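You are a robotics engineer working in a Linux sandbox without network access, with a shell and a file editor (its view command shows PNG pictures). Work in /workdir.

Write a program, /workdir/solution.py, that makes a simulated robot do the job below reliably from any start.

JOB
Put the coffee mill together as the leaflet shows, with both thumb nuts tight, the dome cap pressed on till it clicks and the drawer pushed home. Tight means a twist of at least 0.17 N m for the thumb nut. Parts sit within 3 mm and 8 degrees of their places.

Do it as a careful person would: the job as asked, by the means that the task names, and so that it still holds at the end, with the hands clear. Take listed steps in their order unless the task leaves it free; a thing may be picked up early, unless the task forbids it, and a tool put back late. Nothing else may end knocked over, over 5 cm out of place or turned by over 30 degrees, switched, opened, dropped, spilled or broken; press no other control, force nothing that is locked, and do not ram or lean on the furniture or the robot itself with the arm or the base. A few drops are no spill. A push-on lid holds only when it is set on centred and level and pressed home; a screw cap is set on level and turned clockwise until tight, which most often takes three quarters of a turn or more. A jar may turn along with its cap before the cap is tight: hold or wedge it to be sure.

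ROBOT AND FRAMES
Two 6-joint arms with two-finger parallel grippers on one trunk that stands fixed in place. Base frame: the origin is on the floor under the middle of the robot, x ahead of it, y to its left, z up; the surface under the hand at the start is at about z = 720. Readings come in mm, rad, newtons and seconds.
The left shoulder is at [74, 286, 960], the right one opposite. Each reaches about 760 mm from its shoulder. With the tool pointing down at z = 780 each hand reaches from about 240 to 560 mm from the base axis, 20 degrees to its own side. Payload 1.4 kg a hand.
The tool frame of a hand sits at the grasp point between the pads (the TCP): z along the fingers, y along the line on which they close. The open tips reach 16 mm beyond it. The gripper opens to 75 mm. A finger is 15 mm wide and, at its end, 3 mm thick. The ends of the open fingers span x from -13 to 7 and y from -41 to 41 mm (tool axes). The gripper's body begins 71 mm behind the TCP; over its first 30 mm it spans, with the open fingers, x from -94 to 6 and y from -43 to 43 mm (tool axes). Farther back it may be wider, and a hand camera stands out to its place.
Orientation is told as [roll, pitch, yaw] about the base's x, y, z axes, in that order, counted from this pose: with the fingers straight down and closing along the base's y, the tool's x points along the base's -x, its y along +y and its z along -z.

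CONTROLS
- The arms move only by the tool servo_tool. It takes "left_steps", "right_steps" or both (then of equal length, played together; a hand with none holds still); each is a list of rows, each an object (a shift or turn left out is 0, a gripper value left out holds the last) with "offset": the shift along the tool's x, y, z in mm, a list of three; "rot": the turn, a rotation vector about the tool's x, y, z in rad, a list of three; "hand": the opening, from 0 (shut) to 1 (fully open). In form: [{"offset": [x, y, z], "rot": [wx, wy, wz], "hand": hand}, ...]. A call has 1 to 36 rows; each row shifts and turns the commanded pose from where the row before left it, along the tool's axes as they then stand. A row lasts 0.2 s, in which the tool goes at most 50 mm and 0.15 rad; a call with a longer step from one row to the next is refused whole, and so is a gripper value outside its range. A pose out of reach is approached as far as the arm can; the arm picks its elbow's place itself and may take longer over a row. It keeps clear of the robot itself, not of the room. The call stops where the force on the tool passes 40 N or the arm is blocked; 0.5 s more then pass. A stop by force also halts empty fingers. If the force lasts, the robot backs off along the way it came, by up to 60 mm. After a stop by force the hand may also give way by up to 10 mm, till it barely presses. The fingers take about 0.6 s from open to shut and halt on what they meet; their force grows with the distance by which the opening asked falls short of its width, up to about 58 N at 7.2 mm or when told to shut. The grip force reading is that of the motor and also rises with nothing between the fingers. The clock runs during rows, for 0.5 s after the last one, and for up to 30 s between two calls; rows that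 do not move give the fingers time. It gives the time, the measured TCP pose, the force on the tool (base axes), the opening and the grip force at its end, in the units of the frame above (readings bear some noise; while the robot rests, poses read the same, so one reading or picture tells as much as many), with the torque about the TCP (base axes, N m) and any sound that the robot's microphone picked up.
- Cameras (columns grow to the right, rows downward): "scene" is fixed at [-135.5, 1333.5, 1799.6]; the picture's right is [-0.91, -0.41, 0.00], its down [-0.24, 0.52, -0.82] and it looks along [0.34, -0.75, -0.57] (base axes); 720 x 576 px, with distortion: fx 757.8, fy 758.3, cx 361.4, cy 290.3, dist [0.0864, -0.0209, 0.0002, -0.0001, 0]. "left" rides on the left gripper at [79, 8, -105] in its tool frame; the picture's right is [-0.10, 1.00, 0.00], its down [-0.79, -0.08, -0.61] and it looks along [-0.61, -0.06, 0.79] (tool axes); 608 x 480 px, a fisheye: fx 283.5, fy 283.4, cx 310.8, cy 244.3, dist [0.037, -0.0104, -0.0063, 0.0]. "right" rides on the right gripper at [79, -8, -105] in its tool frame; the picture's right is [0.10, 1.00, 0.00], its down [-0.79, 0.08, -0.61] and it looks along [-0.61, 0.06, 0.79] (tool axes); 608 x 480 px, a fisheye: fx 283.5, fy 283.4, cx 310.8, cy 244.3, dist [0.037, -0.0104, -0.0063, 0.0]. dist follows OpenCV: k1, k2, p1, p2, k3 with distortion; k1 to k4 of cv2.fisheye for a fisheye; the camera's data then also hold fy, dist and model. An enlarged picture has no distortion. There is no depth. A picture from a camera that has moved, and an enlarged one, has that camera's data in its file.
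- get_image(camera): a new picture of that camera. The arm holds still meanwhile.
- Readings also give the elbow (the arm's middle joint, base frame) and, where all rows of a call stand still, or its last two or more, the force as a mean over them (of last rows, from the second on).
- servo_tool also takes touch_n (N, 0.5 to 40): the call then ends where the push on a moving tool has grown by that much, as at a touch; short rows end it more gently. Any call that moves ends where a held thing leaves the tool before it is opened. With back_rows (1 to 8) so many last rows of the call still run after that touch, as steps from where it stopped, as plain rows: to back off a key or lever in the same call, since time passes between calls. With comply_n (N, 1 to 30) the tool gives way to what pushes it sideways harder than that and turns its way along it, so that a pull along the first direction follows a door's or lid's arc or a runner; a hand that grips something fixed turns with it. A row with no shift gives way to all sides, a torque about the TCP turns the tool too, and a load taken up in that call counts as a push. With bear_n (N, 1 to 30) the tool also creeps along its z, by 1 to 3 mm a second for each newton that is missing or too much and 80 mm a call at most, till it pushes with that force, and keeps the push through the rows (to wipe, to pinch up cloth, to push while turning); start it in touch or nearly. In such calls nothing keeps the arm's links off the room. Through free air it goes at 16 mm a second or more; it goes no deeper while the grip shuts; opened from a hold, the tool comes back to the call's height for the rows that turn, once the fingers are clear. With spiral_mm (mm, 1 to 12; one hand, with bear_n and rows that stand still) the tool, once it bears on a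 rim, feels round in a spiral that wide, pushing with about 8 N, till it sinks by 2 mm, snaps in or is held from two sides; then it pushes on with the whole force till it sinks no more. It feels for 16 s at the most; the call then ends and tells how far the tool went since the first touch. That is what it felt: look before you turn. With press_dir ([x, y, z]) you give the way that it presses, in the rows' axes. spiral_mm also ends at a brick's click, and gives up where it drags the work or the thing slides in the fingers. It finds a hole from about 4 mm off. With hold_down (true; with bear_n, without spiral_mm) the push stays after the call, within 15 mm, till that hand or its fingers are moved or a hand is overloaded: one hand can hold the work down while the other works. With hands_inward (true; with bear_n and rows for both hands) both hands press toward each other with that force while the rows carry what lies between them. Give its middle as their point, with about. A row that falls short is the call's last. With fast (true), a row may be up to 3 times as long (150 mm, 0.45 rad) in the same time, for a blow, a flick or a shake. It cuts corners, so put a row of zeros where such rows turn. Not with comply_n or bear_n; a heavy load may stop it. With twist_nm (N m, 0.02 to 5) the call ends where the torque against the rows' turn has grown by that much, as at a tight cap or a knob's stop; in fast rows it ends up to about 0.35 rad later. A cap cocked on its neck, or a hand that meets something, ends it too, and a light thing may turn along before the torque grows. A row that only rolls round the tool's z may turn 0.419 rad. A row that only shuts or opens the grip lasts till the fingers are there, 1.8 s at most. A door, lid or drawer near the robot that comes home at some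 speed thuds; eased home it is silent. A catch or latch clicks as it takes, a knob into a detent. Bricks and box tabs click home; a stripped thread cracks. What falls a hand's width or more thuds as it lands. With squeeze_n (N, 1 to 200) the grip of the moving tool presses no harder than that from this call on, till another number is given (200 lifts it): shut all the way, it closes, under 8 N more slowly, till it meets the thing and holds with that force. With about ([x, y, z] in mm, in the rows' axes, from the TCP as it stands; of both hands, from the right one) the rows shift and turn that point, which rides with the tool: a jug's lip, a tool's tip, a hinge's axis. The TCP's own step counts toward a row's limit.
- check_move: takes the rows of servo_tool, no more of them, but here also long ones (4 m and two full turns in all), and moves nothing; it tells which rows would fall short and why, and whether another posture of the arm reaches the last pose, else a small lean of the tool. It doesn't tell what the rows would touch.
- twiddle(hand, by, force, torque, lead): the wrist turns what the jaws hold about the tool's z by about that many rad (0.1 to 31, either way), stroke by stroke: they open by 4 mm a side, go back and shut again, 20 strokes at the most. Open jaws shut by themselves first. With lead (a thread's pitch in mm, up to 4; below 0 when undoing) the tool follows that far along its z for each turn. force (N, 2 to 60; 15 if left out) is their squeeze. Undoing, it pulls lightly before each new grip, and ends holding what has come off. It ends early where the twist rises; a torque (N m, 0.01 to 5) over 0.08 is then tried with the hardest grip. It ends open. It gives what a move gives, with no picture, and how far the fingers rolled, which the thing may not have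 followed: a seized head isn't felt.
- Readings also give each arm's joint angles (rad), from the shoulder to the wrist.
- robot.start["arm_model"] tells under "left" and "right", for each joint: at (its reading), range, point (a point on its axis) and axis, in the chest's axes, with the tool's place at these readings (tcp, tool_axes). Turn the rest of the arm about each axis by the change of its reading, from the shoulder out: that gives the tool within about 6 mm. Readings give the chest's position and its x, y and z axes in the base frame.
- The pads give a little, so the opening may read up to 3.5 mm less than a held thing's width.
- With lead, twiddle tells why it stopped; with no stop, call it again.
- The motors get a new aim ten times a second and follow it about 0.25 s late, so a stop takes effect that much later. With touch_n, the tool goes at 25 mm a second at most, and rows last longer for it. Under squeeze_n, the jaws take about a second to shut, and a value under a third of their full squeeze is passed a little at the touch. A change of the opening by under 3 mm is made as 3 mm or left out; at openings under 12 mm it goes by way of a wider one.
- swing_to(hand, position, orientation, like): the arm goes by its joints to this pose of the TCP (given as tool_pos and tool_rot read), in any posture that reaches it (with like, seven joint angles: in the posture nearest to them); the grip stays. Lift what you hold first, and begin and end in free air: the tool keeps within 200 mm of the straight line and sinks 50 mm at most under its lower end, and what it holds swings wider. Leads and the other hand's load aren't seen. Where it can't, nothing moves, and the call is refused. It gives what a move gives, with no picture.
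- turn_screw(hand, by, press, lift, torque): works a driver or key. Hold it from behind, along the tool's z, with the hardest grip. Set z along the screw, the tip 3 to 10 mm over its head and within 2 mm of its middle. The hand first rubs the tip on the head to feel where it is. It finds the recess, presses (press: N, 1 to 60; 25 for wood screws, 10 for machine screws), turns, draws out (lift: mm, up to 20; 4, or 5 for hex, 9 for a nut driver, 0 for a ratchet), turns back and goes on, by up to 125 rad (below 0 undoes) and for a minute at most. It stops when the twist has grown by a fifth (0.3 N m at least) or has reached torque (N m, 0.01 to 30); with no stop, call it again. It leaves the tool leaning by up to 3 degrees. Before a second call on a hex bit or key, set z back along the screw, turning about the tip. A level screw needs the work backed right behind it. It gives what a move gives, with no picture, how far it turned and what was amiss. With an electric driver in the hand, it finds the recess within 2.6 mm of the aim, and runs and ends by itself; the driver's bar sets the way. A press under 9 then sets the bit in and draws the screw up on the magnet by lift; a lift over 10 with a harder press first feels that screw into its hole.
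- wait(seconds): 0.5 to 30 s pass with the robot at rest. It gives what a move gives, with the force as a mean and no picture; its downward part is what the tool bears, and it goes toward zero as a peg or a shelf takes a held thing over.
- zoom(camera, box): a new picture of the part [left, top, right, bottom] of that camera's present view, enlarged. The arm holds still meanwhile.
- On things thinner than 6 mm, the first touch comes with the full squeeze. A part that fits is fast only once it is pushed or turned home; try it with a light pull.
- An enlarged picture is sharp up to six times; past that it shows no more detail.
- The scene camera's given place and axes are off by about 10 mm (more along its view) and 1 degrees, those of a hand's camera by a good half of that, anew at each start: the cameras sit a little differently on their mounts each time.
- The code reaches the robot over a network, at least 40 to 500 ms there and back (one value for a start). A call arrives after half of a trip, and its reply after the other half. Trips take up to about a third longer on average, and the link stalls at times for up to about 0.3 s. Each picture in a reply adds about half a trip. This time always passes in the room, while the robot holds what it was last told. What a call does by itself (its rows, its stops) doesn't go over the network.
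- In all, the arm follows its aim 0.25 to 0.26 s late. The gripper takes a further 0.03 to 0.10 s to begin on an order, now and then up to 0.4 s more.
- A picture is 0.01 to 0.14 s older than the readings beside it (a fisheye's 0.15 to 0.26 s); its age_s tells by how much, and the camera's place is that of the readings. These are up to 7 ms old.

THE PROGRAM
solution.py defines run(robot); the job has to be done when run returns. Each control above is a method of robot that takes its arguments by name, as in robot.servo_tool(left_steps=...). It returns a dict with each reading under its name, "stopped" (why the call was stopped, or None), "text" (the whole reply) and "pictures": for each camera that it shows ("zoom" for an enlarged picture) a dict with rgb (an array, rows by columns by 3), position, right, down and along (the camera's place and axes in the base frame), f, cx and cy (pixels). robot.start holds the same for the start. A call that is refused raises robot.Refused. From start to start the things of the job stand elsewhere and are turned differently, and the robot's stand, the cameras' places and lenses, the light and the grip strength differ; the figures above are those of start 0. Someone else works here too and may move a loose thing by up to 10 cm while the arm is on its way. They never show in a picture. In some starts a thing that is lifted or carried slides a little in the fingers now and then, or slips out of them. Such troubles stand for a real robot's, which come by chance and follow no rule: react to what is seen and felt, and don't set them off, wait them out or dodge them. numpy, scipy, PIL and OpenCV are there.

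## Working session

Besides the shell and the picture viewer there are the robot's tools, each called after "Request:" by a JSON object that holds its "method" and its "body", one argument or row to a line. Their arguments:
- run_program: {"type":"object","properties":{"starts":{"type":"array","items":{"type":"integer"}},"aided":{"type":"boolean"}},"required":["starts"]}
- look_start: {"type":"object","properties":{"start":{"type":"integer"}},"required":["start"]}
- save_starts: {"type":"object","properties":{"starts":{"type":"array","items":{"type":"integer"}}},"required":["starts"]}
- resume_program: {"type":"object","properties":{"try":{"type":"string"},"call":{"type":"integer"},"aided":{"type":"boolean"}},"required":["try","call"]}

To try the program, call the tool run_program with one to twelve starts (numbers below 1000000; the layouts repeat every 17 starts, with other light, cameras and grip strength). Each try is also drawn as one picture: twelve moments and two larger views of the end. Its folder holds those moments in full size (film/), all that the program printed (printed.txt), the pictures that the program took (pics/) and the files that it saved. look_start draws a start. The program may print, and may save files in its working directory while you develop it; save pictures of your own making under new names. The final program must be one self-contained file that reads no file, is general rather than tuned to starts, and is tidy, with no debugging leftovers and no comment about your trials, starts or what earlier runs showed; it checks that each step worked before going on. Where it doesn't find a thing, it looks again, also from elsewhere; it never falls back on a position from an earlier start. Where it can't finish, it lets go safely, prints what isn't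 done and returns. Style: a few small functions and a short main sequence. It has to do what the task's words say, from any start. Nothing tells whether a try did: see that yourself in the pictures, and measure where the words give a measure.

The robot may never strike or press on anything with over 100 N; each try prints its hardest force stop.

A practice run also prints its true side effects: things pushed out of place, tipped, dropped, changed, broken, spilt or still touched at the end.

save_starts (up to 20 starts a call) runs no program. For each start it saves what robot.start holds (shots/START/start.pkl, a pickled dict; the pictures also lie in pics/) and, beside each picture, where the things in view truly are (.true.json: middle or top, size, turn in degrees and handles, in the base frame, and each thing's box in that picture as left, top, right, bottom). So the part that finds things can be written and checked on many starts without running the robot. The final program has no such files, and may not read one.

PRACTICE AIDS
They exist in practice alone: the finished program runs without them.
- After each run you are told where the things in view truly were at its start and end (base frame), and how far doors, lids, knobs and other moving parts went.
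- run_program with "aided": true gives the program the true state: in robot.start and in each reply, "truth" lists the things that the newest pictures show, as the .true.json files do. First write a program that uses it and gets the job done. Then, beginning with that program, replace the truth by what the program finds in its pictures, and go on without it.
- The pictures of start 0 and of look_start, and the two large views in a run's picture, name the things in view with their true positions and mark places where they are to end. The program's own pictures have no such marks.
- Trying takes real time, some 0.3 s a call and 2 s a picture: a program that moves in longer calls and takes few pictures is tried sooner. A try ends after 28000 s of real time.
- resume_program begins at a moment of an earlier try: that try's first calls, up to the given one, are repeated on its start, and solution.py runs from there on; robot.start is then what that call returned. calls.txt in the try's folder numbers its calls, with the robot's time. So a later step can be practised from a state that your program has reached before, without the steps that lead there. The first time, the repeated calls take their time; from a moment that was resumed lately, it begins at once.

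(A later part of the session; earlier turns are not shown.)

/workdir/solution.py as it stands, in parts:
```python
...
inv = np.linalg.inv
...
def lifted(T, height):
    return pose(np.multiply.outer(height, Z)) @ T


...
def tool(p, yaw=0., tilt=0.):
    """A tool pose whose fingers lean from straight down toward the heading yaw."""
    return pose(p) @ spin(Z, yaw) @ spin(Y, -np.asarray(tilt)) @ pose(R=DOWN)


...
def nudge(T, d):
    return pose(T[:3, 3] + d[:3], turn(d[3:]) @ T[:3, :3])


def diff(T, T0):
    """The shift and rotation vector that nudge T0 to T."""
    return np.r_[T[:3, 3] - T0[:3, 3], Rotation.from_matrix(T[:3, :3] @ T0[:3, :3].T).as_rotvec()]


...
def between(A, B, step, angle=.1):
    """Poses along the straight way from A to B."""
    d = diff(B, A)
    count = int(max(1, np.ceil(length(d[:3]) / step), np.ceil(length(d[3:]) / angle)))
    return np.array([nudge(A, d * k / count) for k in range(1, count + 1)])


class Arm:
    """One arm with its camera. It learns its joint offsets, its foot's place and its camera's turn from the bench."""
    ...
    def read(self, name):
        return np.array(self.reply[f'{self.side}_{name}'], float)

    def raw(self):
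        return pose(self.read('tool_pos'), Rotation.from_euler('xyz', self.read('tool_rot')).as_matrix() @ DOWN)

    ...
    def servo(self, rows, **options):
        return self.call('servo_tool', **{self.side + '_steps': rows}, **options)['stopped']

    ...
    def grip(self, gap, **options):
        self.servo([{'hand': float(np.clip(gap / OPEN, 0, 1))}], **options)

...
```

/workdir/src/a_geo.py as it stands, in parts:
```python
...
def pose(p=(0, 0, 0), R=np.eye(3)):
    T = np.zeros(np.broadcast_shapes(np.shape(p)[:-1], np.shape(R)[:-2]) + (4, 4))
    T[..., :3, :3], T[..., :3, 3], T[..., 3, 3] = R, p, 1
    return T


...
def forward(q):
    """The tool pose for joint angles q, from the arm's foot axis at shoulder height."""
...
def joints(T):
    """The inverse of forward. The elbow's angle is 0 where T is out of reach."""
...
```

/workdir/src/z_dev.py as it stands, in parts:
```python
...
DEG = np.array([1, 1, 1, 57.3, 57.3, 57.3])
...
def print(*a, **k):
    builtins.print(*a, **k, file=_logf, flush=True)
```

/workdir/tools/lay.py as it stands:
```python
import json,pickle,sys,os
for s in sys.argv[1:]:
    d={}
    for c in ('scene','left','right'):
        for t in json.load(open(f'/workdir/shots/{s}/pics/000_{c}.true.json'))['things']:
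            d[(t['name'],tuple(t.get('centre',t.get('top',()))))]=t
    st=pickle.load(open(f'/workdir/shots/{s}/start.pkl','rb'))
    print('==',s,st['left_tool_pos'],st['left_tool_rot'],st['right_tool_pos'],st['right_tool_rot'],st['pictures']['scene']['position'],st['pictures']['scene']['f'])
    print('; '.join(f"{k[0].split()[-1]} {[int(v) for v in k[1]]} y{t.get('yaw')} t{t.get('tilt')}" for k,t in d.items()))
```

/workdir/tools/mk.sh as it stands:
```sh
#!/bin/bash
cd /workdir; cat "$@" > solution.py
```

View /workdir/start0/pics/000_scene.png

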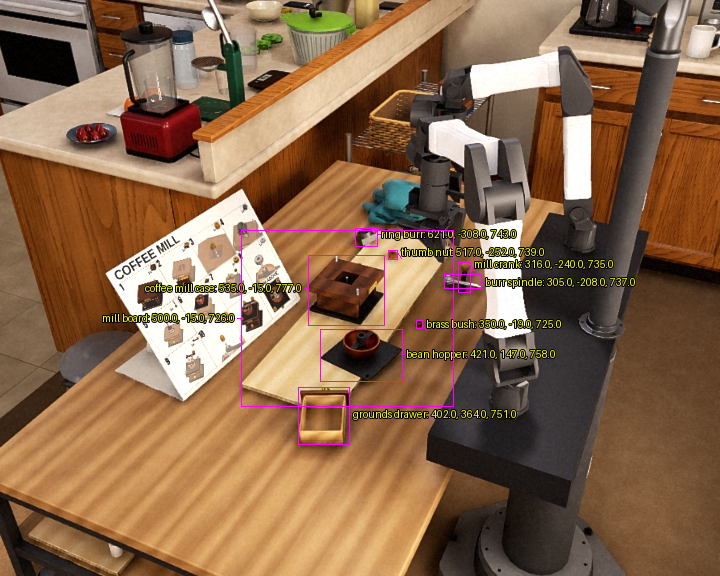

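```bash
cd /workdir; cat runs/009_start5/log.txt | cut -c1-330; cat runs/009_start5/printed.txt | tail -30; head -20 runs/009_start5/calls.txt; tail -5 runs/009_start5/calls.txt
```

```text
cam True [  76.87  -10.82 -102.46]
True [-0.  0. -0.] True [0.27 0.03 0.02] True [ 0.19 -0.5  -1.07] True [-0.89  0.27 -0.07] True [-1.03 -0.59 -1.51] [-1.2  -0.01  0.4   0.02  2.36 -1.56] [-525.53 -236.4   156.9 ] [-0.19 -0.51  0.01]
cam True [  82.33    6.05 -108.66]
True [-0.    0.   -0.03] True [-0.03  0.95 -0.14] True [ 0.33  0.63 -0.2 ] True [-1.14 -0.89  0.93] True [-1.73  0.31 -1.28] [-0.08  0.57  0.09 -1.73  1.83  2.23] [-532.94  364.75  159.99] [ 0.09 -0.34  0.1 ]
CHECKPOINT cal 32
plan bush 460 cost 2.2294141091610173 2.0485948998256474 3.8102333184963872 G [-1.24  4.63 18.61] tilt 30.0 w 16 yaw 9.0 15.0 t 0.2
 d1 bush hover score 0.92 [-197.43  -27.97  -85.25] lean 0.4 moved [-1.43  1.03 -0.25  0.22 -0.38 -1.33]
 d2 bush at score 0.92 [-198.56  -29.47  -84.64] lean 0.3 moved [-1.14 -1.49  0.61  0.01  0.22  0.14]
   off [ 0.92  1.08 -1.03 -0.05 -0.19  0.02]
 d3 bush at score 0.92 [-198.45  -29.82  -84.45] lean 0.2 moved [ 0.12 -0.35  0.19 -0.02  0.05  0.02]
   off [-0.16 -0.03 -0.94  0.46  0.08  0.  ]
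   gap 14.4 50.5
 d4 held bush lifted score 0.97 moved [-1.44  0.25  0.9  -0.34 -0.48  0.19] world [-199.14  -31.55  -55.59] 0.5
 d5 held bush above score 0.95 moved [ 0.21 -0.04 -0.37  0.03 -0.29  0.07] world [-0.62  1.42  6.49] 0.1
   align [-0.62  1.42 -0.01  0.04 -0.12 -0.01] fix [-0.47  1.05 -0.97]
   align [-0.29  0.39 -0.18  0.09 -0.07  0.04] fix [-0.42  0.96 -0.8 ]
CHECKPOINT bush 54
   z 21 [-1.26  0.8  20.86 -0.16  0.39 -0.02] [-8.3 -4.3 -0.1]
   z 18 [ 0.36  0.12 19.59 -0.04  0.01 -0.02] [1.  0.3 2.4]
   z 15 [ 0.36  0.02 19.19 -0.04  0.01 -0.02] [1.9 1.  3.6]
   #58 servo_tool {'press_dir': [0.49, -0.0, 0.87], 'bear_n': 8, 'spiral_mm': 4} F[1.4 0.3 0.8] M[-0.02  0.02  0.03] gap 14.4 :: right joints allow a turn about the tool's z of: [1.92, -2.094] | the right tool went since the first touch: [-1.5, -0.4, -18.6] | stopped in row 3 (right hand): it sank and bears again, or is held fro
   at [-1.58 -0.11  0.95  0.36  0.59  0.69]
 d6 held bush in score 0.96 moved [-0.52  0.    0.07  0.18 -1.31 -0.06] world [ -1.11   0.02 -16.36] 0.9
 d7 bush released score 0.84 [ -1.01  -0.29 -16.54] lean 0.8 moved [ 0.1  -0.31 -0.18 -0.27 -0.02 -0.59]
plan burr 223 cost 0.8537854389299374 0.5512912963506916 1.0346096841274315 G [-1.24  4.63 33.11] tilt 30.0 w 42 yaw -25.0 15.0 t 0.1
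 d8 burr hover score 0.90 [  61.54 -228.9   -76.3 ] lean 0.7 moved [ 0.54 -2.9  -3.25 -0.63 -0.21  0.29]
 d9 burr at score 0.90 [  59.9  -225.78  -76.05] lean 0.5 moved [-1.64  3.12  0.25  0.11  0.24  0.37]
   off [ 1.67 -1.9  -0.04  0.06 -0.29 -0.41]
 d10 burr at score 0.89 [  60.72 -225.95  -74.69] lean 0.6 moved [ 0.83 -0.17  1.37 -0.02 -0.29  0.01]
   off [ 0.24  0.77  1.33  0.04 -0.12  0.16]
 d11 burr at score 0.89 [  60.81 -227.7   -75.05] lean 0.6 moved [ 0.09 -1.75 -0.36  0.    0.1  -0.12]
   off [ 0.69  0.9   1.38  0.04 -0.22  0.17]
   gap 40.1 51.1
 d12 held burr lifted score 0.88 moved [-1.31  0.24  0.52 -0.23 -0.25  0.22] world [  53.71 -228.09  -58.1 ] 1.5
 d13 held burr above score 0.88 moved [-0.06 -0.04  0.03  0.05 -0.04  0.04] world [2.62 2.04 8.46] 0.3
   align [ 2.62  2.04 -0.04  0.33 -0.07  0.  ] fix [ 1.91  2.32 -1.01]
   align [-0.11 -0.2   0.28  0.01  0.05  0.15] fix [ 1.62  1.79 -1.14]
CHECKPOINT burr 103
   z 23 [ 1.38  0.7  26.21  0.18 -0.5   0.09] [ 8.3  4.  -2.5]
   z 20 [ 1.37  0.4  24.61  0.18 -0.5   0.09] [ 4.8  2.4 -0.4]
   z 17 [ 1.13 -0.22 21.3   0.16 -0.44 -0.08] [ 6.6  4.2 -1. ]
   z 14 [-0.42  0.27 12.84 -0.12  0.14 -0.03] [ 0.   0.8 -0.9]
   #108 servo_tool {'press_dir': [0.5, -0.0, 0.87], 'bear_n': 8, 'spiral_mm': 4} F[-1.5  0.1  9.4] M[-0.21  0.12 -0.13] gap 40.1 :: right joints allow a turn about the tool's z of: [1.92, -2.094] | the right tool went since the first touch: [0.3, 0.7, -1.1]
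   at [ 3.19  1.26 -2.82  1.77 -3.61  0.29]
 d14 held burr in score 0.86 moved [ 1.53 -0.17 -1.85  0.24  3.81 -0.55] world [  1.02   0.47 -19.63] 0.3
 d15 burr released score 0.87 [  1.55   1.04 -17.74] lean 0.4 moved [ 0.53  0.57  1.89  0.01 -0.22 -1.22]
plan spindle 600 cost 0.18081920933537088 0.0 0.38908317435772166 G [-4.15 -2.4  51.11] tilt 30.0 w 9.6 yaw -54.0 30.0 t 0.1
 d16 spindle hover score 0.22 [ -12.52 -135.34  -68.37] lean 1.4 moved [-2.52  4.66  4.63 -0.16  1.38 -0.18]
 d17 spindle at score 0.23 [ -11.74 -137.64  -66.01] lean 3.0 moved [ 0.78 -2.3   2.36 -0.54  1.54 -0.37]
   off [-0.75  1.29  3.3   0.01 -2.2   0.48]
 d18 spindle at score 0.24 [ -12.9  -132.66  -66.15] lean 3.7 moved [-1.16  4.98 -0.14 -1.15  0.26 -0.16]
   off [ 0.89 -6.5  -0.25  1.17 -0.37  0.02]
 d19 spindle at score 0.26 [ -16.06 -130.37  -66.3 ] lean 6.2 moved [-3.16  2.28 -0.15 -1.54  2.09 -0.35]
   off [ 1.87 -3.68  0.2   1.3  -2.36  0.31]
   gap 40.1 51.3
 d20 held spindle lifted score 0.26 moved [ 4.76 -1.84  0.41  0.18 -4.67 -0.15] world [ -45.47 -118.47  -77.43] 9.9
 d21 held spindle above score 0.32 moved [ 1.1   2.58  1.03  0.9  -0.52 -0.67] world [ 1.14  1.17 19.79] 1.4
   align [ 1.14  1.17  1.29 -0.4  -1.37  0.33] fix [ 1.84  0.46 -0.77]
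   align [-3.09 -0.42  0.58  0.04  0.08 -0.16] fix [ 0.74  1.64 -0.26]
   align [ -6.3   -3.9  -10.17  -0.47   1.11   0.01] fix [ 0.73  0.41 -0.47]
CHECKPOINT spindle 162
   z 23 [ 0.92 -0.91 27.55  0.26 -0.59 -0.05] [-0.5 -0.3 -2. ]
   z 20 [-0.76 -0.64 21.06 -0.01 -0.15  0.06] [ 0.1 -0.4 -2.1]
   z 17 [ 0.82 -0.97 18.46  0.18 -0.16 -0.04] [-3.3 -2.  -0.4]
   z 14 [ 1.19  1.28 18.1   0.05 -0.44  0.13] [ 2.4  1.  -2.2]
   z 11 [-2.82  0.03  2.52 -0.41  0.9  -0.13] [-6.5 -3.7 -2.2]
   z 8 [ 1.13 -0.12 10.81  0.13 -0.18 -0.29] [-0.1 -0.1 -1.9]
   z 5 [-2.17  0.19  0.77 -0.15  0.37  0.19] [ 7.2  4.2 -1.3]
   #170 servo_tool {'press_dir': [0.41, -0.03, 0.91], 'bear_n': 8, 'spiral_mm': 4} F[2.8 1.2 6.9] M[0.03 0.15 0.09] gap 40.0 :: right joints allow a turn about the tool's z of: [2.269, -1.92] | the right tool went since the first touch: [1.5, 1.7, -0.4]
   at [ 7.8   5.4  -6.44  4.41 -9.4   0.01]
 d22 held spindle in score 0.30 moved [ 0.48  0.38 -0.89  0.9   1.23 -0.37] world [  6.82   5.28 -13.48] 9.2
 d23 spindle released score 0.32 [  0.98  12.   -13.02] lean 9.6 moved [-5.84  6.72  0.47  0.6  -0.19 -0.75]
1 5.6 s servo_tool
2 7.9 s servo_tool
3 10.4 s servo_tool
4 11.6 s servo_tool
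5 11.9 s zoom
6 13.3 s servo_tool
7 13.6 s zoom
8 14.6 s get_image
9 17.9 s servo_tool
10 18.2 s get_image
11 22.2 s servo_tool
12 22.6 s get_image
13 26.9 s servo_tool
14 27.2 s get_image
15 30.4 s servo_tool
16 30.7 s get_image
17 34.8 s servo_tool
18 37.3 s servo_tool
19 38.5 s servo_tool
20 38.8 s zoom
172 270.5 s servo_tool
173 271.5 s servo_tool
174 272.9 s servo_tool
175 273.2 s get_image
176 274.0 s zoom
```

```bash
cd /workdir; python3 tools/lay.py 0 1 2 3 4 5 6 7 8 9 10 11 12 13 14 15 16 | cut -c1-400
```

```text
== 0 [272.8, 32.8, 985.5] [0.0, -0.009, 0.0] [328.0, -221.9, 985.2] [-0.003, -0.003, 0.0] [-135.5 1333.5 1799.6] 757.8
bush [350, -19, 725] y41.0 t0; burr [621, -308, 743] y-40.0 t18; spindle [305, -208, 737] y-100.0 t88; hopper [421, 147, 758] y-101.0 t0; collar [422, -378, 732] y-152.0 t30; crank [316, -240, 735] y-77.0 t0; drawer [402, 364, 751] y22.0 t8; nut [543, -114, 739] y-180.0 t0; nut [517, -252, 739] y61.0 t0; cap [572, -164, 740] y-60.0 t0; case [535, -15, 777] y-90.0 t0; board [500, -15, 726] y-90.0 t
== 1 [301.1, 143.0, 1028.4] [-0.01, -0.005, -0.002] [293.5, -161.1, 985.4] [0.014, -0.009, -0.002] [ 219.2  185.3 1821. ] 610.0
bush [407, 49, 737] y86.0 t0; burr [533, -280, 746] y29.0 t0; spindle [352, -196, 765] y103.0 t0; hopper [465, 198, 758] y-90.0 t0; collar [338, -281, 724] y56.0 t0; crank [381, -101, 747] y-29.0 t0; drawer [490, 433, 749] y53.0 t6; nut [560, -72, 739] y101.0 t0; nut [523, -117, 739] y30.0 t0; cap [395, -211, 740] y-56.0 t0; case [535, 35, 777] y-90.0 t0; board [500, 35, 726] y-90.0 t0
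== 2 [249.4, 109.6, 1032.7] [-0.009, -0.002, -0.002] [339.3, -202.8, 985.2] [0.007, -0.002, -0.002] [  -6.1  683.3 1390.6] 718.1
bush [434, -24, 737] y-85.0 t0; burr [475, -334, 742] y-175.0 t21; spindle [531, -160, 777] y-127.0 t0; hopper [465, 198, 758] y-90.0 t0; collar [388, -323, 733] y50.0 t34; crank [439, -195, 747] y64.0 t0; drawer [513, 393, 754] y160.0 t13; nut [379, -173, 729] y170.0 t33; nut [545, -99, 739] y42.0 t0; cap [547, -214, 740] y-117.0 t0; case [535, 35, 777] y-90.0 t0; board [500, 35, 726] y-90.0 t0; 
== 3 [267.2, 53.1, 985.1] [0.016, 0.003, -0.004] [308.5, -246.8, 1015.5] [0.003, -0.002, -0.002] [ 211.7  781.8 1412.2] 597.2
bush [441, -89, 737] y-54.0 t0; burr [570, -383, 742] y-18.0 t19; spindle [550, -149, 777] y-99.0 t0; hopper [515, 148, 758] y-90.0 t0; collar [460, -446, 724] y-7.0 t0; crank [422, -237, 732] y-87.0 t76; drawer [467, 376, 749] y155.0 t8; nut [500, -271, 739] y4.0 t0; nut [386, -191, 727] y-59.0 t0; cap [479, -198, 740] y102.0 t0; board [550, -15, 726] y-90.0 t0; case [585, -15, 777] y-90.0 t0
== 4 [269.4, 51.0, 985.8] [0.0, -0.009, -0.003] [222.7, -502.5, 983.7] [-0.025, 0.005, -0.003] [-218.3  442.2 1402.4] 604.9
bush [396, -42, 737] y-170.0 t0; burr [598, -329, 746] y125.0 t0; spindle [407, -252, 777] y-62.0 t0; hopper [465, 148, 758] y-90.0 t0; collar [414, -446, 724] y-27.0 t0; crank [371, -186, 744] y26.0 t11; drawer [367, 333, 750] y-75.0 t10; nut [340, -271, 727] y33.0 t0; nut [536, -147, 739] y-152.0 t0; cap [472, -267, 740] y-90.0 t0; case [535, -15, 777] y-90.0 t0; board [500, -15, 726] y-90.0 t0
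== 5 [268.8, 55.1, 985.6] [0.0, -0.011, -0.004] [319.8, -232.1, 985.4] [0.005, -0.003, 0.0] [  57.1 -866.2 2243.6] 757.8
bush [389, -94, 725] y-6.0 t0; burr [646, -291, 746] y-40.0 t0; spindle [575, -205, 777] y-174.0 t0; hopper [515, 98, 758] y-90.0 t0; collar [484, -349, 736] y-157.0 t0; crank [468, -266, 747] y-90.0 t0; drawer [513, 284, 754] y-42.0 t0; nut [514, -168, 739] y-40.0 t0; nut [405, -257, 727] y-135.0 t0; cap [404, -325, 728] y-156.0 t0; case [585, -65, 777] y-90.0 t0; board [550, -65, 726] y-90.0 t0
== 6 [304.5, 130.9, 985.8] [0.0, 0.012, -0.004] [262.6, -462.4, 984.3] [-0.012, 0.005, 0.0] [ 235.  -149.6 1819.3] 513.1
bush [337, 61, 725] y132.0 t0; burr [569, -314, 746] y98.0 t0; spindle [491, -73, 777] y116.0 t0; hopper [465, 198, 758] y-90.0 t0; collar [314, -256, 724] y124.0 t0; crank [498, -242, 747] y-15.0 t0; drawer [476, 403, 752] y-170.0 t12; nut [326, -188, 727] y-69.0 t0; nut [518, -150, 739] y-16.0 t0; cap [574, -155, 740] y-107.0 t0; case [535, 35, 777] y-90.0 t0; board [500, 35, 726] y-90.0 t0; sho
== 7 [263.9, 69.9, 985.7] [-0.012, -0.002, -0.003] [318.5, -234.4, 985.5] [0.007, -0.005, -0.002] [  43.6  975.2 1722. ] 757.8
bush [320, 27, 725] y24.0 t0; burr [563, -377, 744] y-57.0 t22; spindle [484, -203, 777] y127.0 t0; hopper [465, 148, 758] y-90.0 t0; collar [427, -428, 724] y172.0 t0; crank [402, -218, 747] y-141.0 t0; drawer [483, 325, 754] y-54.0 t0; nut [483, -131, 739] y-105.0 t0; nut [550, -186, 739] y99.0 t0; cap [567, -265, 740] y-122.0 t0; case [535, -15, 777] y-90.0 t0; board [500, -15, 726] y-90.0 t0
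== 8 [268.8, 54.7, 985.5] [-0.002, -0.009, -0.002] [293.9, -263.3, 985.2] [0.007, -0.003, -0.002] [ 264.8  291.4 1769.3] 593.2
bush [424, -104, 728] y86.0 t90; burr [643, -355, 746] y12.0 t0; spindle [615, -203, 777] y-79.0 t0; hopper [515, 98, 758] y-90.0 t0; collar [366, -411, 724] y-132.0 t0; crank [378, -285, 735] y-105.0 t0; drawer [421, 264, 752] y118.0 t8; nut [465, -239, 739] y-17.0 t0; nut [560, -200, 739] y-135.0 t0; cap [477, -312, 740] y-82.0 t0; case [585, -65, 777] y-90.0 t0; board [550, -65, 726] y-90.0 t0
== 9 [263.7, 68.1, 1025.8] [-0.014, -0.002, -0.004] [332.2, -214.0, 985.2] [0.007, -0.003, -0.002] [ 258.8  766.9 1557.3] 625.3
bush [329, 23, 725] y71.0 t0; burr [555, -381, 743] y12.0 t22; spindle [472, -166, 777] y-127.0 t0; hopper [465, 148, 758] y-90.0 t0; collar [322, -435, 724] y46.0 t0; crank [364, -248, 735] y-93.0 t0; drawer [421, 371, 750] y-140.0 t8; nut [419, -243, 739] y159.0 t0; nut [544, -176, 739] y89.0 t0; cap [472, -267, 740] y-90.0 t0; case [535, -15, 777] y-90.0 t0; board [500, -15, 726] y-90.0 t0
== 10 [273.9, 8.2, 986.0] [-0.005, -0.009, -0.005] [318.2, -234.5, 985.5] [0.01, -0.007, -0.002] [ 324.6  701.7 1630.7] 656.7
bush [296, -109, 725] y-68.0 t0; burr [527, -392, 746] y36.0 t0; spindle [572, -328, 777] y71.0 t0; hopper [485, 98, 758] y1.0 t0; collar [306, -344, 724] y-100.0 t0; crank [503, -187, 747] y13.0 t0; drawer [514, 303, 752] y8.0 t9; nut [352, -228, 727] y65.0 t0; nut [514, -258, 739] y-114.0 t0; cap [378, -318, 728] y-68.0 t0; case [535, -65, 777] y-90.0 t0; board [500, -65, 726] y-90.0 t0
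== 11 [271.3, 36.8, 985.8] [0.0, -0.007, -0.003] [298.4, -258.0, 985.2] [0.007, -0.002, 0.0] [-410.2  698.4 2163.6] 757.8
bush [440, -83, 737] y-167.0 t0; burr [528, -386, 746] y-124.0 t0; spindle [371, -218, 765] y-175.0 t0; hopper [465, 98, 758] y-90.0 t0; collar [430, -428, 732] y-105.0 t31; crank [553, -273, 747] y112.0 t0; drawer [408, 296, 753] y-146.0 t11; nut [401, -285, 739] y-133.0 t0; nut [328, -252, 727] y-174.0 t0; cap [501, -159, 740] y-88.0 t0; case [535, -65, 777] y-90.0 t0; board [500, -65, 726] y-90
== 12 [283.6, 428.6, 982.2] [0.018, 0.005, 0.003] [282.7, -177.0, 1030.9] [0.009, -0.002, 0.0] [  56.1  722.2 1922. ] 757.8
bush [434, 7, 737] y138.0 t0; burr [474, -340, 746] y-94.0 t0; spindle [468, -271, 777] y-10.0 t0; hopper [465, 148, 758] y-90.0 t0; collar [395, -323, 736] y-176.0 t0; crank [554, -159, 747] y144.0 t0; drawer [417, 373, 749] y-83.0 t9; nut [325, -191, 727] y23.0 t0; nut [428, -202, 739] y120.0 t0; cap [359, -251, 728] y-24.0 t0; case [535, -15, 777] y-90.0 t0; board [500, -15, 726] y-90.0 t0
== 13 [269.7, 50.5, 985.7] [-0.003, -0.009, -0.003] [327.3, -221.2, 985.5] [0.011, -0.005, 0.0] [  94.6 1062.3 1706.2] 757.8
bush [403, -95, 737] y25.0 t0; burr [609, -296, 746] y-146.0 t0; spindle [566, -206, 777] y-173.0 t0; hopper [465, 148, 758] y-90.0 t0; collar [275, -319, 724] y130.0 t0; crank [372, -219, 737] y-102.0 t85; drawer [427, 347, 753] y107.0 t11; nut [524, -139, 739] y87.0 t0; nut [524, -285, 739] y172.0 t0; cap [478, -207, 740] y97.0 t0; case [535, -15, 777] y-90.0 t0; board [500, -15, 726] y-90.0 t0
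== 14 [266.6, 56.8, 985.7] [-0.007, 0.0, -0.003] [245.6, -480.7, 984.4] [-0.009, -0.002, -0.002] [ -10.   787.4 1413.8] 536.2
bush [451, -59, 737] y77.0 t0; burr [608, -274, 746] y164.0 t0; spindle [502, -172, 777] y20.0 t0; hopper [515, 198, 758] y-90.0 t0; collar [368, -348, 724] y-55.0 t0; crank [395, -232, 735] y45.0 t0; drawer [446, 419, 751] y44.0 t7; nut [425, -115, 727] y-80.0 t0; nut [614, -160, 739] y-123.0 t0; cap [569, -179, 740] y-41.0 t0; board [550, 35, 726] y-90.0 t0; case [585, 35, 777] y-90.0 t0
== 15 [270.1, 451.2, 984.1] [0.005, -0.011, 0.0] [254.1, -474.5, 1008.1] [-0.025, 0.005, -0.003] [  80.4 -487.9 1767.1] 684.6
bush [389, 48, 725] y-119.0 t0; burr [609, -315, 746] y50.0 t0; spindle [607, -187, 777] y-123.0 t0; hopper [430, 180, 757] y3.0 t9; collar [361, -244, 724] y172.0 t0; crank [465, -153, 747] y173.0 t0; drawer [515, 369, 754] y88.0 t0; nut [555, -211, 739] y-67.0 t0; nut [379, -150, 727] y-147.0 t0; cap [412, -196, 728] y-54.0 t0
== 16 [253.6, 100.2, 1008.2] [-0.009, 0.0, -0.003] [254.1, -471.2, 1026.4] [-0.026, 0.0, -0.005] [ 177.8  608.7 1556.7] 606.6
bush [394, 57, 725] y53.0 t0; burr [516, -314, 746] y-73.0 t0; spindle [454, -114, 777] y81.0 t0; hopper [515, 198, 758] y-90.0 t0; collar [370, -293, 724] y116.0 t0; crank [386, -190, 735] y36.0 t0; drawer [423, 359, 751] y-110.0 t10; nut [501, -173, 739] y18.0 t0; nut [559, -159, 739] y-164.0 t0; cap [607, -57, 740] y64.0 t0; case [585, 35, 777] y-90.0 t0; board [550, 35, 726] y-90.0 t0
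```

```bash
cd /workdir; cat > /tmp/m.py <<'EOF'
def run(robot):
    log=[]
    arm=Arm(robot,'right'); aim=arm.raw()
    def go(T,tag='',**k):
        nonlocal aim
        way=np.r_[[aim],between(aim,T,25)]
        rows=[{'offset': d[:3].tolist(), 'rot': d[3:].tolist()} for d in (diff(s, np.eye(4)) for s in inv(way[:-1])@way[1:])]
        st=arm.servo(rows,**k); aim=T
        rec(tag,st)
    def rec(tag,st):
        log.append(dict(tag=tag,aim=aim,raw=arm.raw(),q=arm.read('joint angles'),F=arm.read('wrist_force'),M=arm.read('wrist_torque'),st=st))
        print(tag,diff(aim,arm.raw())*DEG,arm.raw()[:3,3],log[-1]['F'],log[-1]['M'])
    rng=np.random.default_rng(1)
    for k in range(8):
        T=tool([rng.uniform(330,520),rng.uniform(-420,-150),rng.uniform(880,950)],rng.uniform(-.6,.6),rng.uniform(.1,.6))
        go(T,'far')
        for j in range(4): go(nudge(T,rng.normal(size=6)*[4,4,4,.02,.02,.02]),'near')
    go(tool([560,-330,830],0.,.5),'to');arm.grip(0)
    T=tool([560,-330,745],0.,.5);go(T,'to')
    for z in (0,-10,-20,-30,-45,-60): go(lifted(T,z),'press')
    for k in range(2): st=arm.servo([{}]*3);rec('still',st)
    for k in range(3): st=arm.servo([{}]*3,comply_n=1);rec('comply',st)
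    for k in range(2): st=arm.servo([{}]*3,bear_n=12);rec('bear12',st)
    st=arm.servo([{}]*3);rec('still',st)
    for k in range(2): st=arm.servo([{}]*3,bear_n=1);rec('bear1',st)
    for k in range(1): st=arm.servo([{}]*3,bear_n=12);rec('bear12',st)
    st=arm.servo([{'offset':[0,0,3]}]*3,touch_n=.5);rec('touch',st)
    st=arm.servo([{}]*3);rec('still',st)
    st=arm.servo([{'offset':[0,0,-15]}]*4);rec('up',st)
    pickle.dump(log,open('log.pkl','wb'))
EOF
tools/mk.sh src/[a-g]_*.py src/z_dev.py /tmp/m.py; python3 -c "import ast;ast.parse(open('/workdir/solution.py').read())"
```

```text
(no output)
```

Request:
{"method": "run_program", "body": {
  "starts": [1,6],
  "aided": true
}}

```text
start 1: the program ran to its end; ended at 80 s after 63 calls; force stops 0; side effects: none; picture: runs/010_start1/film.png
truly, at the start (base frame, mm): brass bush middle [407.0, 49.0, 737.0], turned 86.0 degrees; ring burr middle [533.0, -280.0, 746.0], turned 29.0 degrees; burr spindle middle [352.0, -196.0, 765.0], turned 103.0 degrees; bean hopper middle [465.0, 198.0, 758.0], turned -90.0 degrees; notched collar middle [338.0, -281.0, 724.0], turned 56.0 degrees; mill crank middle [381.0, -101.0, 747.0], turned -29.0 degrees; grounds drawer middle [490.0, 433.0, 749.0], turned 53.0 degrees; thumb nut middle [560.0, -72.0, 739.0], turned 101.0 degrees; thumb nut middle [523.0, -117.0, 739.0], turned 30.0 degrees; dome cap middle [395.0, -211.0, 740.0], turned -56.0 degrees; coffee mill case middle [535.0, 35.0, 777.0], turned -90.0 degrees; mill board middle [500.0, 35.0, 726.0], turned -90.0 degrees
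truly, at the end (base frame, mm): brass bush middle [407.0, 49.0, 737.0], turned 86.0 degrees; ring burr middle [533.0, -280.0, 746.0], turned 29.0 degrees; burr spindle middle [352.0, -196.0, 765.0], turned 103.0 degrees; bean hopper middle [465.0, 198.0, 758.0], turned -90.0 degrees; notched collar middle [338.0, -281.0, 724.0], turned 56.0 degrees; mill crank middle [381.0, -101.0, 747.0], turned -29.0 degrees; grounds drawer middle [490.0, 433.0, 749.0], turned 53.0 degrees; thumb nut middle [560.0, -72.0, 739.0], turned 101.0 degrees; thumb nut middle [523.0, -117.0, 739.0], turned 30.0 degrees; dome cap middle [395.0, -211.0, 740.0], turned -56.0 degrees; teal gym shorts middle [609.0, -474.0, 754.0], its own corners (two of the hem, then the upper outer ends) [[563.0, -464.0, 721.0], [572.0, -593.0, 721.0], [676.0, -593.0, 725.0], [702.0, -444.0, 722.0]], the middle of its top edge [629.0, -550.0, 721.0], 18% lying open; coffee mill case middle [535.0, 35.0, 777.0], turned -90.0 degrees; mill board middle [500.0, 35.0, 726.0], turned -90.0 degrees

start 6: the program ran to its end; ended at 68 s after 63 calls; force stops 0; side effects: none; picture: runs/010_start6/film.png
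truly, at the start (base frame, mm): brass bush middle [337.0, 61.0, 725.0], turned 132.0 degrees; ring burr middle [569.0, -314.0, 746.0], turned 98.0 degrees; burr spindle middle [491.0, -73.0, 777.0], turned 116.0 degrees; bean hopper middle [465.0, 198.0, 758.0], turned -90.0 degrees; notched collar middle [314.0, -256.0, 724.0], turned 124.0 degrees; mill crank middle [498.0, -242.0, 747.0], turned -15.0 degrees; grounds drawer middle [476.0, 403.0, 752.0], turned -170.0 degrees; thumb nut middle [326.0, -188.0, 727.0], turned -69.0 degrees; thumb nut middle [518.0, -150.0, 739.0], turned -16.0 degrees; dome cap middle [574.0, -155.0, 740.0], turned -107.0 degrees; coffee mill case middle [535.0, 35.0, 777.0], turned -90.0 degrees; mill board middle [500.0, 35.0, 726.0], turned -90.0 degrees; teal gym shorts middle [609.0, -474.0, 754.0], its own corners (two of the hem, then the upper outer ends) [[563.0, -464.0, 721.0], [572.0, -593.0, 721.0], [676.0, -593.0, 725.0], [702.0, -444.0, 722.0]], the middle of its top edge [629.0, -550.0, 721.0], 18% lying open
truly, at the end (base frame, mm): brass bush middle [337.0, 61.0, 725.0], turned 132.0 degrees; ring burr middle [588.0, -334.0, 742.0], turned 87.0 degrees; burr spindle middle [491.0, -73.0, 777.0], turned 116.0 degrees; bean hopper middle [465.0, 198.0, 758.0], turned -90.0 degrees; notched collar middle [314.0, -256.0, 724.0], turned 124.0 degrees; mill crank middle [498.0, -242.0, 747.0], turned -15.0 degrees; grounds drawer middle [476.0, 404.0, 752.0], turned -170.0 degrees; thumb nut middle [326.0, -188.0, 727.0], turned -69.0 degrees; thumb nut middle [518.0, -150.0, 739.0], turned -15.0 degrees; dome cap middle [574.0, -155.0, 740.0], turned -106.0 degrees; teal gym shorts middle [609.0, -474.0, 754.0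], its own corners (two of the hem, then the upper outer ends) [[563.0, -464.0, 721.0], [572.0, -593.0, 721.0], [676.0, -593.0, 725.0], [702.0, -444.0, 722.0]], the middle of its top edge [629.0, -550.0, 721.0], 18% lying open; coffee mill case middle [535.0, 35.0, 777.0], turned -90.0 degrees; mill board middle [500.0, 35.0, 726.0], turned -90.0 degrees
```

```bash
cd /workdir; tail -32 runs/010_start1/log.txt | cut -c1-250; cat > /tmp/k.py <<'EOF'
import sys,pickle
exec(open('/workdir/src/a_geo.py').read())
np.set_printoptions(precision=2,suppress=True,linewidth=170)
foot=np.array([60,-300,960.])
def jac(q):
    T=forward(q);return np.array([diff(forward(q+1e-5*e),T)/1e-5 for e in np.eye(6)]).T
for s in(1,6):
    L=pickle.load(open(f'/workdir/runs/010_start{s}/log.pkl','rb'));D=[];TQ=[];tags=[]
    for l in L:
        if l['tag'] not in('far','near','to','press'):continue
        q=joints(pose(-foot)@l['raw']);qa=joints(pose(-foot)@l['aim'])
        tau=-jac(q).T@np.r_[l['F']/1000,l['M']]
        D.append(qa-q);TQ.append(tau);tags.append(l['tag'])
    D=np.array(D);TQ=np.array(TQ)
    for j in range(6):
        A=np.c_[D[:,j],np.ones(len(D))];c,*_=np.linalg.lstsq(A,TQ[:,j],rcond=None)
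        print(s,j,c,'res',(TQ[:,j]-A@c).std().round(3),'free range deg',np.degrees(np.percentile(D[:40,j],[3,50,97])),'tau',np.percentile(TQ[:40,j],[3,50,97]))
    print(np.c_[np.degrees(D[-8:]),TQ[-8:]])
EOF
python3 /tmp/k.py
```

```text
near [ 1.04 -1.2   2.27 -0.47 -0.43  0.03] [ 441.2 -346.2  934.6] [1.6 0.4 0.4] [ 0.02  0.02 -0.05]
to [ 1.5  -0.1  -0.8   0.35 -0.17  0.42] [ 558.5 -329.9  830.8] [-5.5 -0.4 -0.4] [ 0.    0.01 -0.01]
to [ 0.3   0.1  -5.8   0.1   0.17  0.11] [ 559.7 -330.1  750.8] [-0.1 -0.6  0.8] [-0.01  0.05 -0.03]
press [ 0.2   0.   -5.6   0.1   0.17  0.11] [ 559.8 -330.   750.6] [ 0.6  0.4 -0.1] [-0.02 -0.02  0.  ]
press [  0.5    0.5  -11.6    0.1    0.29   0.11] [ 559.5 -330.5  746.6] [-2.8 -0.1  5.1] [ 0.02  0.07 -0.01]
press [  0.2    0.   -19.9    0.1    0.29   0.11] [ 559.8 -330.   744.9] [-10.3   0.7  10. ] [-0.02  0.09  0.  ]
press [  0.     0.7  -28.4   -0.    -0.17   0.11] [ 560.  -330.7  743.4] [-9.4  0.  14.1] [ 0.02  0.16 -0.08]
press [ -0.2   -0.1  -42.     0.    -0.46   0.  ] [ 560.2 -329.9  742. ] [-10.1  -0.8  21.9] [0.03 0.3  0.05]
press [ -0.8    1.6  -54.8   -0.15  -1.26   0.21] [ 560.8 -331.6  739.8] [-14.8   1.   27.2] [-0.01  0.41 -0.03]
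still [ -0.6    1.6  -54.7   -0.15  -1.26   0.21] [ 560.6 -331.6  739.7] [-12.9   0.2  27.2] [-0.04  0.4   0.  ]
still [ -0.7    1.6  -54.7   -0.15  -1.26   0.21] [ 560.7 -331.6  739.7] [-13.5   0.7  27. ] [-0.01  0.36 -0.03]
   #52 servo_tool {'comply_n': 1} F[-4.4  0.2 15.4] M[0.   0.34 0.02] gap 0.0 :: 
comply [ -0.2    1.   -58.1   -0.2   -0.34   0.29] [ 560.2 -331.   743.1] [-4.4  0.2 15.4] [0.   0.34 0.02]
   #53 servo_tool {'comply_n': 1} F[-6.1  1.1 11.6] M[0.06 0.2  0.04] gap 0.0 :: 
comply [ -0.1    1.   -59.1   -0.1   -0.46   0.12] [ 560.1 -331.   744.1] [-6.1  1.1 11.6] [0.06 0.2  0.04]
   #54 servo_tool {'comply_n': 1} F[-0.8 -0.1  8.9] M[0.04 0.21 0.01] gap 0.0 :: 
comply [ -0.1    1.5  -60.3   -0.2   -0.34   0.12] [ 560.1 -331.5  745.3] [-0.8 -0.1  8.9] [0.04 0.21 0.01]
   #55 servo_tool {'bear_n': 12} F[-6.8 -0.1 11.6] M[-0.02  0.12 -0.02] gap 0.0 :: 
bear12 [ -0.1    1.4  -59.    -0.15  -0.63   0.09] [ 560.1 -331.4  744. ] [-6.8 -0.1 11.6] [-0.02  0.12 -0.02]
   #56 servo_tool {'bear_n': 12} F[-7.4  1.  13.9] M[ 0.01  0.14 -0.01] gap 0.0 :: 
bear12 [ -0.3    1.   -58.5   -0.15  -0.86   0.09] [ 560.3 -331.   743.5] [-7.4  1.  13.9] [ 0.01  0.14 -0.01]
still [ -0.3    1.   -58.6   -0.2   -0.97   0.12] [ 560.3 -331.   743.6] [-8.   0.7 11.8] [ 0.03  0.11 -0.02]
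   #58 servo_tool {'bear_n': 1} F[-0.2 -0.2  9.5] M[-0.03  0.24  0.03] gap 0.0 :: 
bear1 [ -0.4    1.3  -59.6   -0.2   -0.74   0.06] [ 560.4 -331.3  744.6] [-0.2 -0.2  9.5] [-0.03  0.24  0.03]
   #59 servo_tool {'bear_n': 1} F[0.5 1.  8.1] M[ 0.05  0.19 -0.02] gap 0.0 :: 
bear1 [  0.2    1.1  -60.4   -0.15  -0.17   0.09] [ 559.8 -331.1  745.4] [0.5 1.  8.1] [ 0.05  0.19 -0.02]
   #60 servo_tool {'bear_n': 12} F[-7.3  0.2 11. ] M[-0.02  0.12 -0.02] gap 0.0 :: 
bear12 [  0.1    1.2  -59.5   -0.2   -0.34   0.12] [ 559.9 -331.2  744.5] [-7.3  0.2 11. ] [-0.02  0.12 -0.02]
   #61 servo_tool {'touch_n': 0.5} F[2.4 0.6 1. ] M[-0.05  0.12 -0.03] gap 0.0 :: stopped in row 2 (right hand): the force on the tool changed by as much as was asked; the commanded pose now lies on the row's line, as far along as the tool got
touch [  1.     0.7  -62.2   -0.25  -0.92   0.09] [ 559.  -330.7  747.2] [2.4 0.6 1. ] [-0.05  0.12 -0.03]
still [  1.1    0.9  -62.    -0.25  -0.92   0.15] [ 558.9 -330.9  747. ] [ 0.8 -1.2  1.4] [ 0.04  0.07 -0.02]
up [  27.4     0.2  -110.9    -0.25   -0.57    0.15] [ 532.6 -330.2  795.9] [ 5.3  0.  -0.7] [ 0.02  0.07 -0.03]
1 0 [ 8.28 -0.  ] res 0.252 free range deg [-0.34  0.01  0.33] tau [-0.4  -0.    0.31]
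1 1 [67.46 -0.13] res 0.802 free range deg [-0.82  0.12  0.55] tau [-0.94 -0.17  0.55]
1 2 [58.92 -0.08] res 1.055 free range deg [-0.8  -0.1   0.46] tau [-2.02 -0.35  1.72]
1 3 [ 8.81 -0.2 ] res 0.784 free range deg [-0.49  0.11  0.82] tau [-1.36 -0.22  1.24]
1 4 [ 0.19 -0.01] res 0.102 free range deg [-0.46 -0.06  0.53] tau [-0.19 -0.01  0.15]
1 5 [ 4.57 -0.  ] res 0.062 free range deg [-0.38  0.    0.55] tau [-0.12  0.01  0.13]
[[-0.17  0.28 -0.24 -0.18  0.6   0.35  0.37 -0.91 -1.94 -1.31  0.13 -0.01]
 [-0.03  0.92 -0.27 -0.48  0.15  0.08  0.33  0.32  0.15 -0.    0.13 -0.  ]
 [-0.04  0.88 -0.24 -0.46  0.15  0.09 -0.22  0.09  0.21  0.15 -0.06  0.01]
 [ 0.03  1.82 -0.46 -1.07  0.11  0.04  0.15  1.78  0.28 -0.32  0.02  0.01]
 [-0.04  2.96 -0.38 -2.28  0.14  0.09 -0.04  2.5  -1.28 -1.7  -0.02  0.02]
 [ 0.07  3.91  0.3  -4.38  0.03  0.03  0.37  4.59  0.14 -1.26  0.09  0.08]
 [-0.02  5.79  0.48 -6.73  0.04  0.01  0.65  8.05  1.89 -0.99  0.15 -0.06]
 [ 0.2   7.26  1.45 -9.97 -0.06  0.04 -0.    9.43  1.37 -1.92 -0.04  0.07]]
6 0 [31.28  0.06] res 0.281 free range deg [-0.32 -0.02  0.25] tau [-0.44  0.04  0.48]
6 1 [66.83  0.1 ] res 0.909 free range deg [-0.67 -0.02  0.47] tau [-1.03 -0.03  0.75]
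6 2 [109.32  -0.05] res 1.062 free range deg [-0.66 -0.    0.64] tau [-2.23 -0.27  2.37]
6 3 [-12.87  -0.07] res 0.969 free range deg [-0.43 -0.02  0.61] tau [-1.52 -0.16  1.82]
6 4 [1.14 0.01] res 0.099 free range deg [-0.4  -0.02  0.58] tau [-0.16  0.    0.16]
6 5 [ 4.87 -0.01] res 0.061 free range deg [-0.28  0.06  0.48] tau [-0.13 -0.01  0.12]
[[ 0.12  0.36 -0.18 -0.34  0.31  0.34  0.37  0.81  1.62  1.04  0.18 -0.06]
 [ 0.32  0.38  0.72  0.39  0.9  -0.13  0.39  2.02  2.37  1.16  0.16  0.  ]
 [ 0.21  0.36  0.65  0.48  0.9  -0.14 -0.05  0.56  0.55  0.22  0.01 -0.02]
 [ 0.22  1.29  0.72 -0.02  0.64 -0.12  0.08  2.19  1.26  0.32  0.01 -0.02]
 [ 0.21  2.69  0.48 -1.06  0.63 -0.11  0.29  3.33  0.76 -0.39  0.05 -0.01]
 [ 0.24  3.68  0.81 -1.69  0.63 -0.21  0.02  4.3   1.05 -0.42  0.06  0.01]
 [ 0.21  4.92  1.44 -1.72  0.65 -0.11  1.2   7.07  0.96 -1.17  0.25 -0.02]
 [ 0.25  6.45  1.67 -2.23  0.7  -0.06  0.26  8.42  2.4  -0.57 -0.11  0.05]]
```

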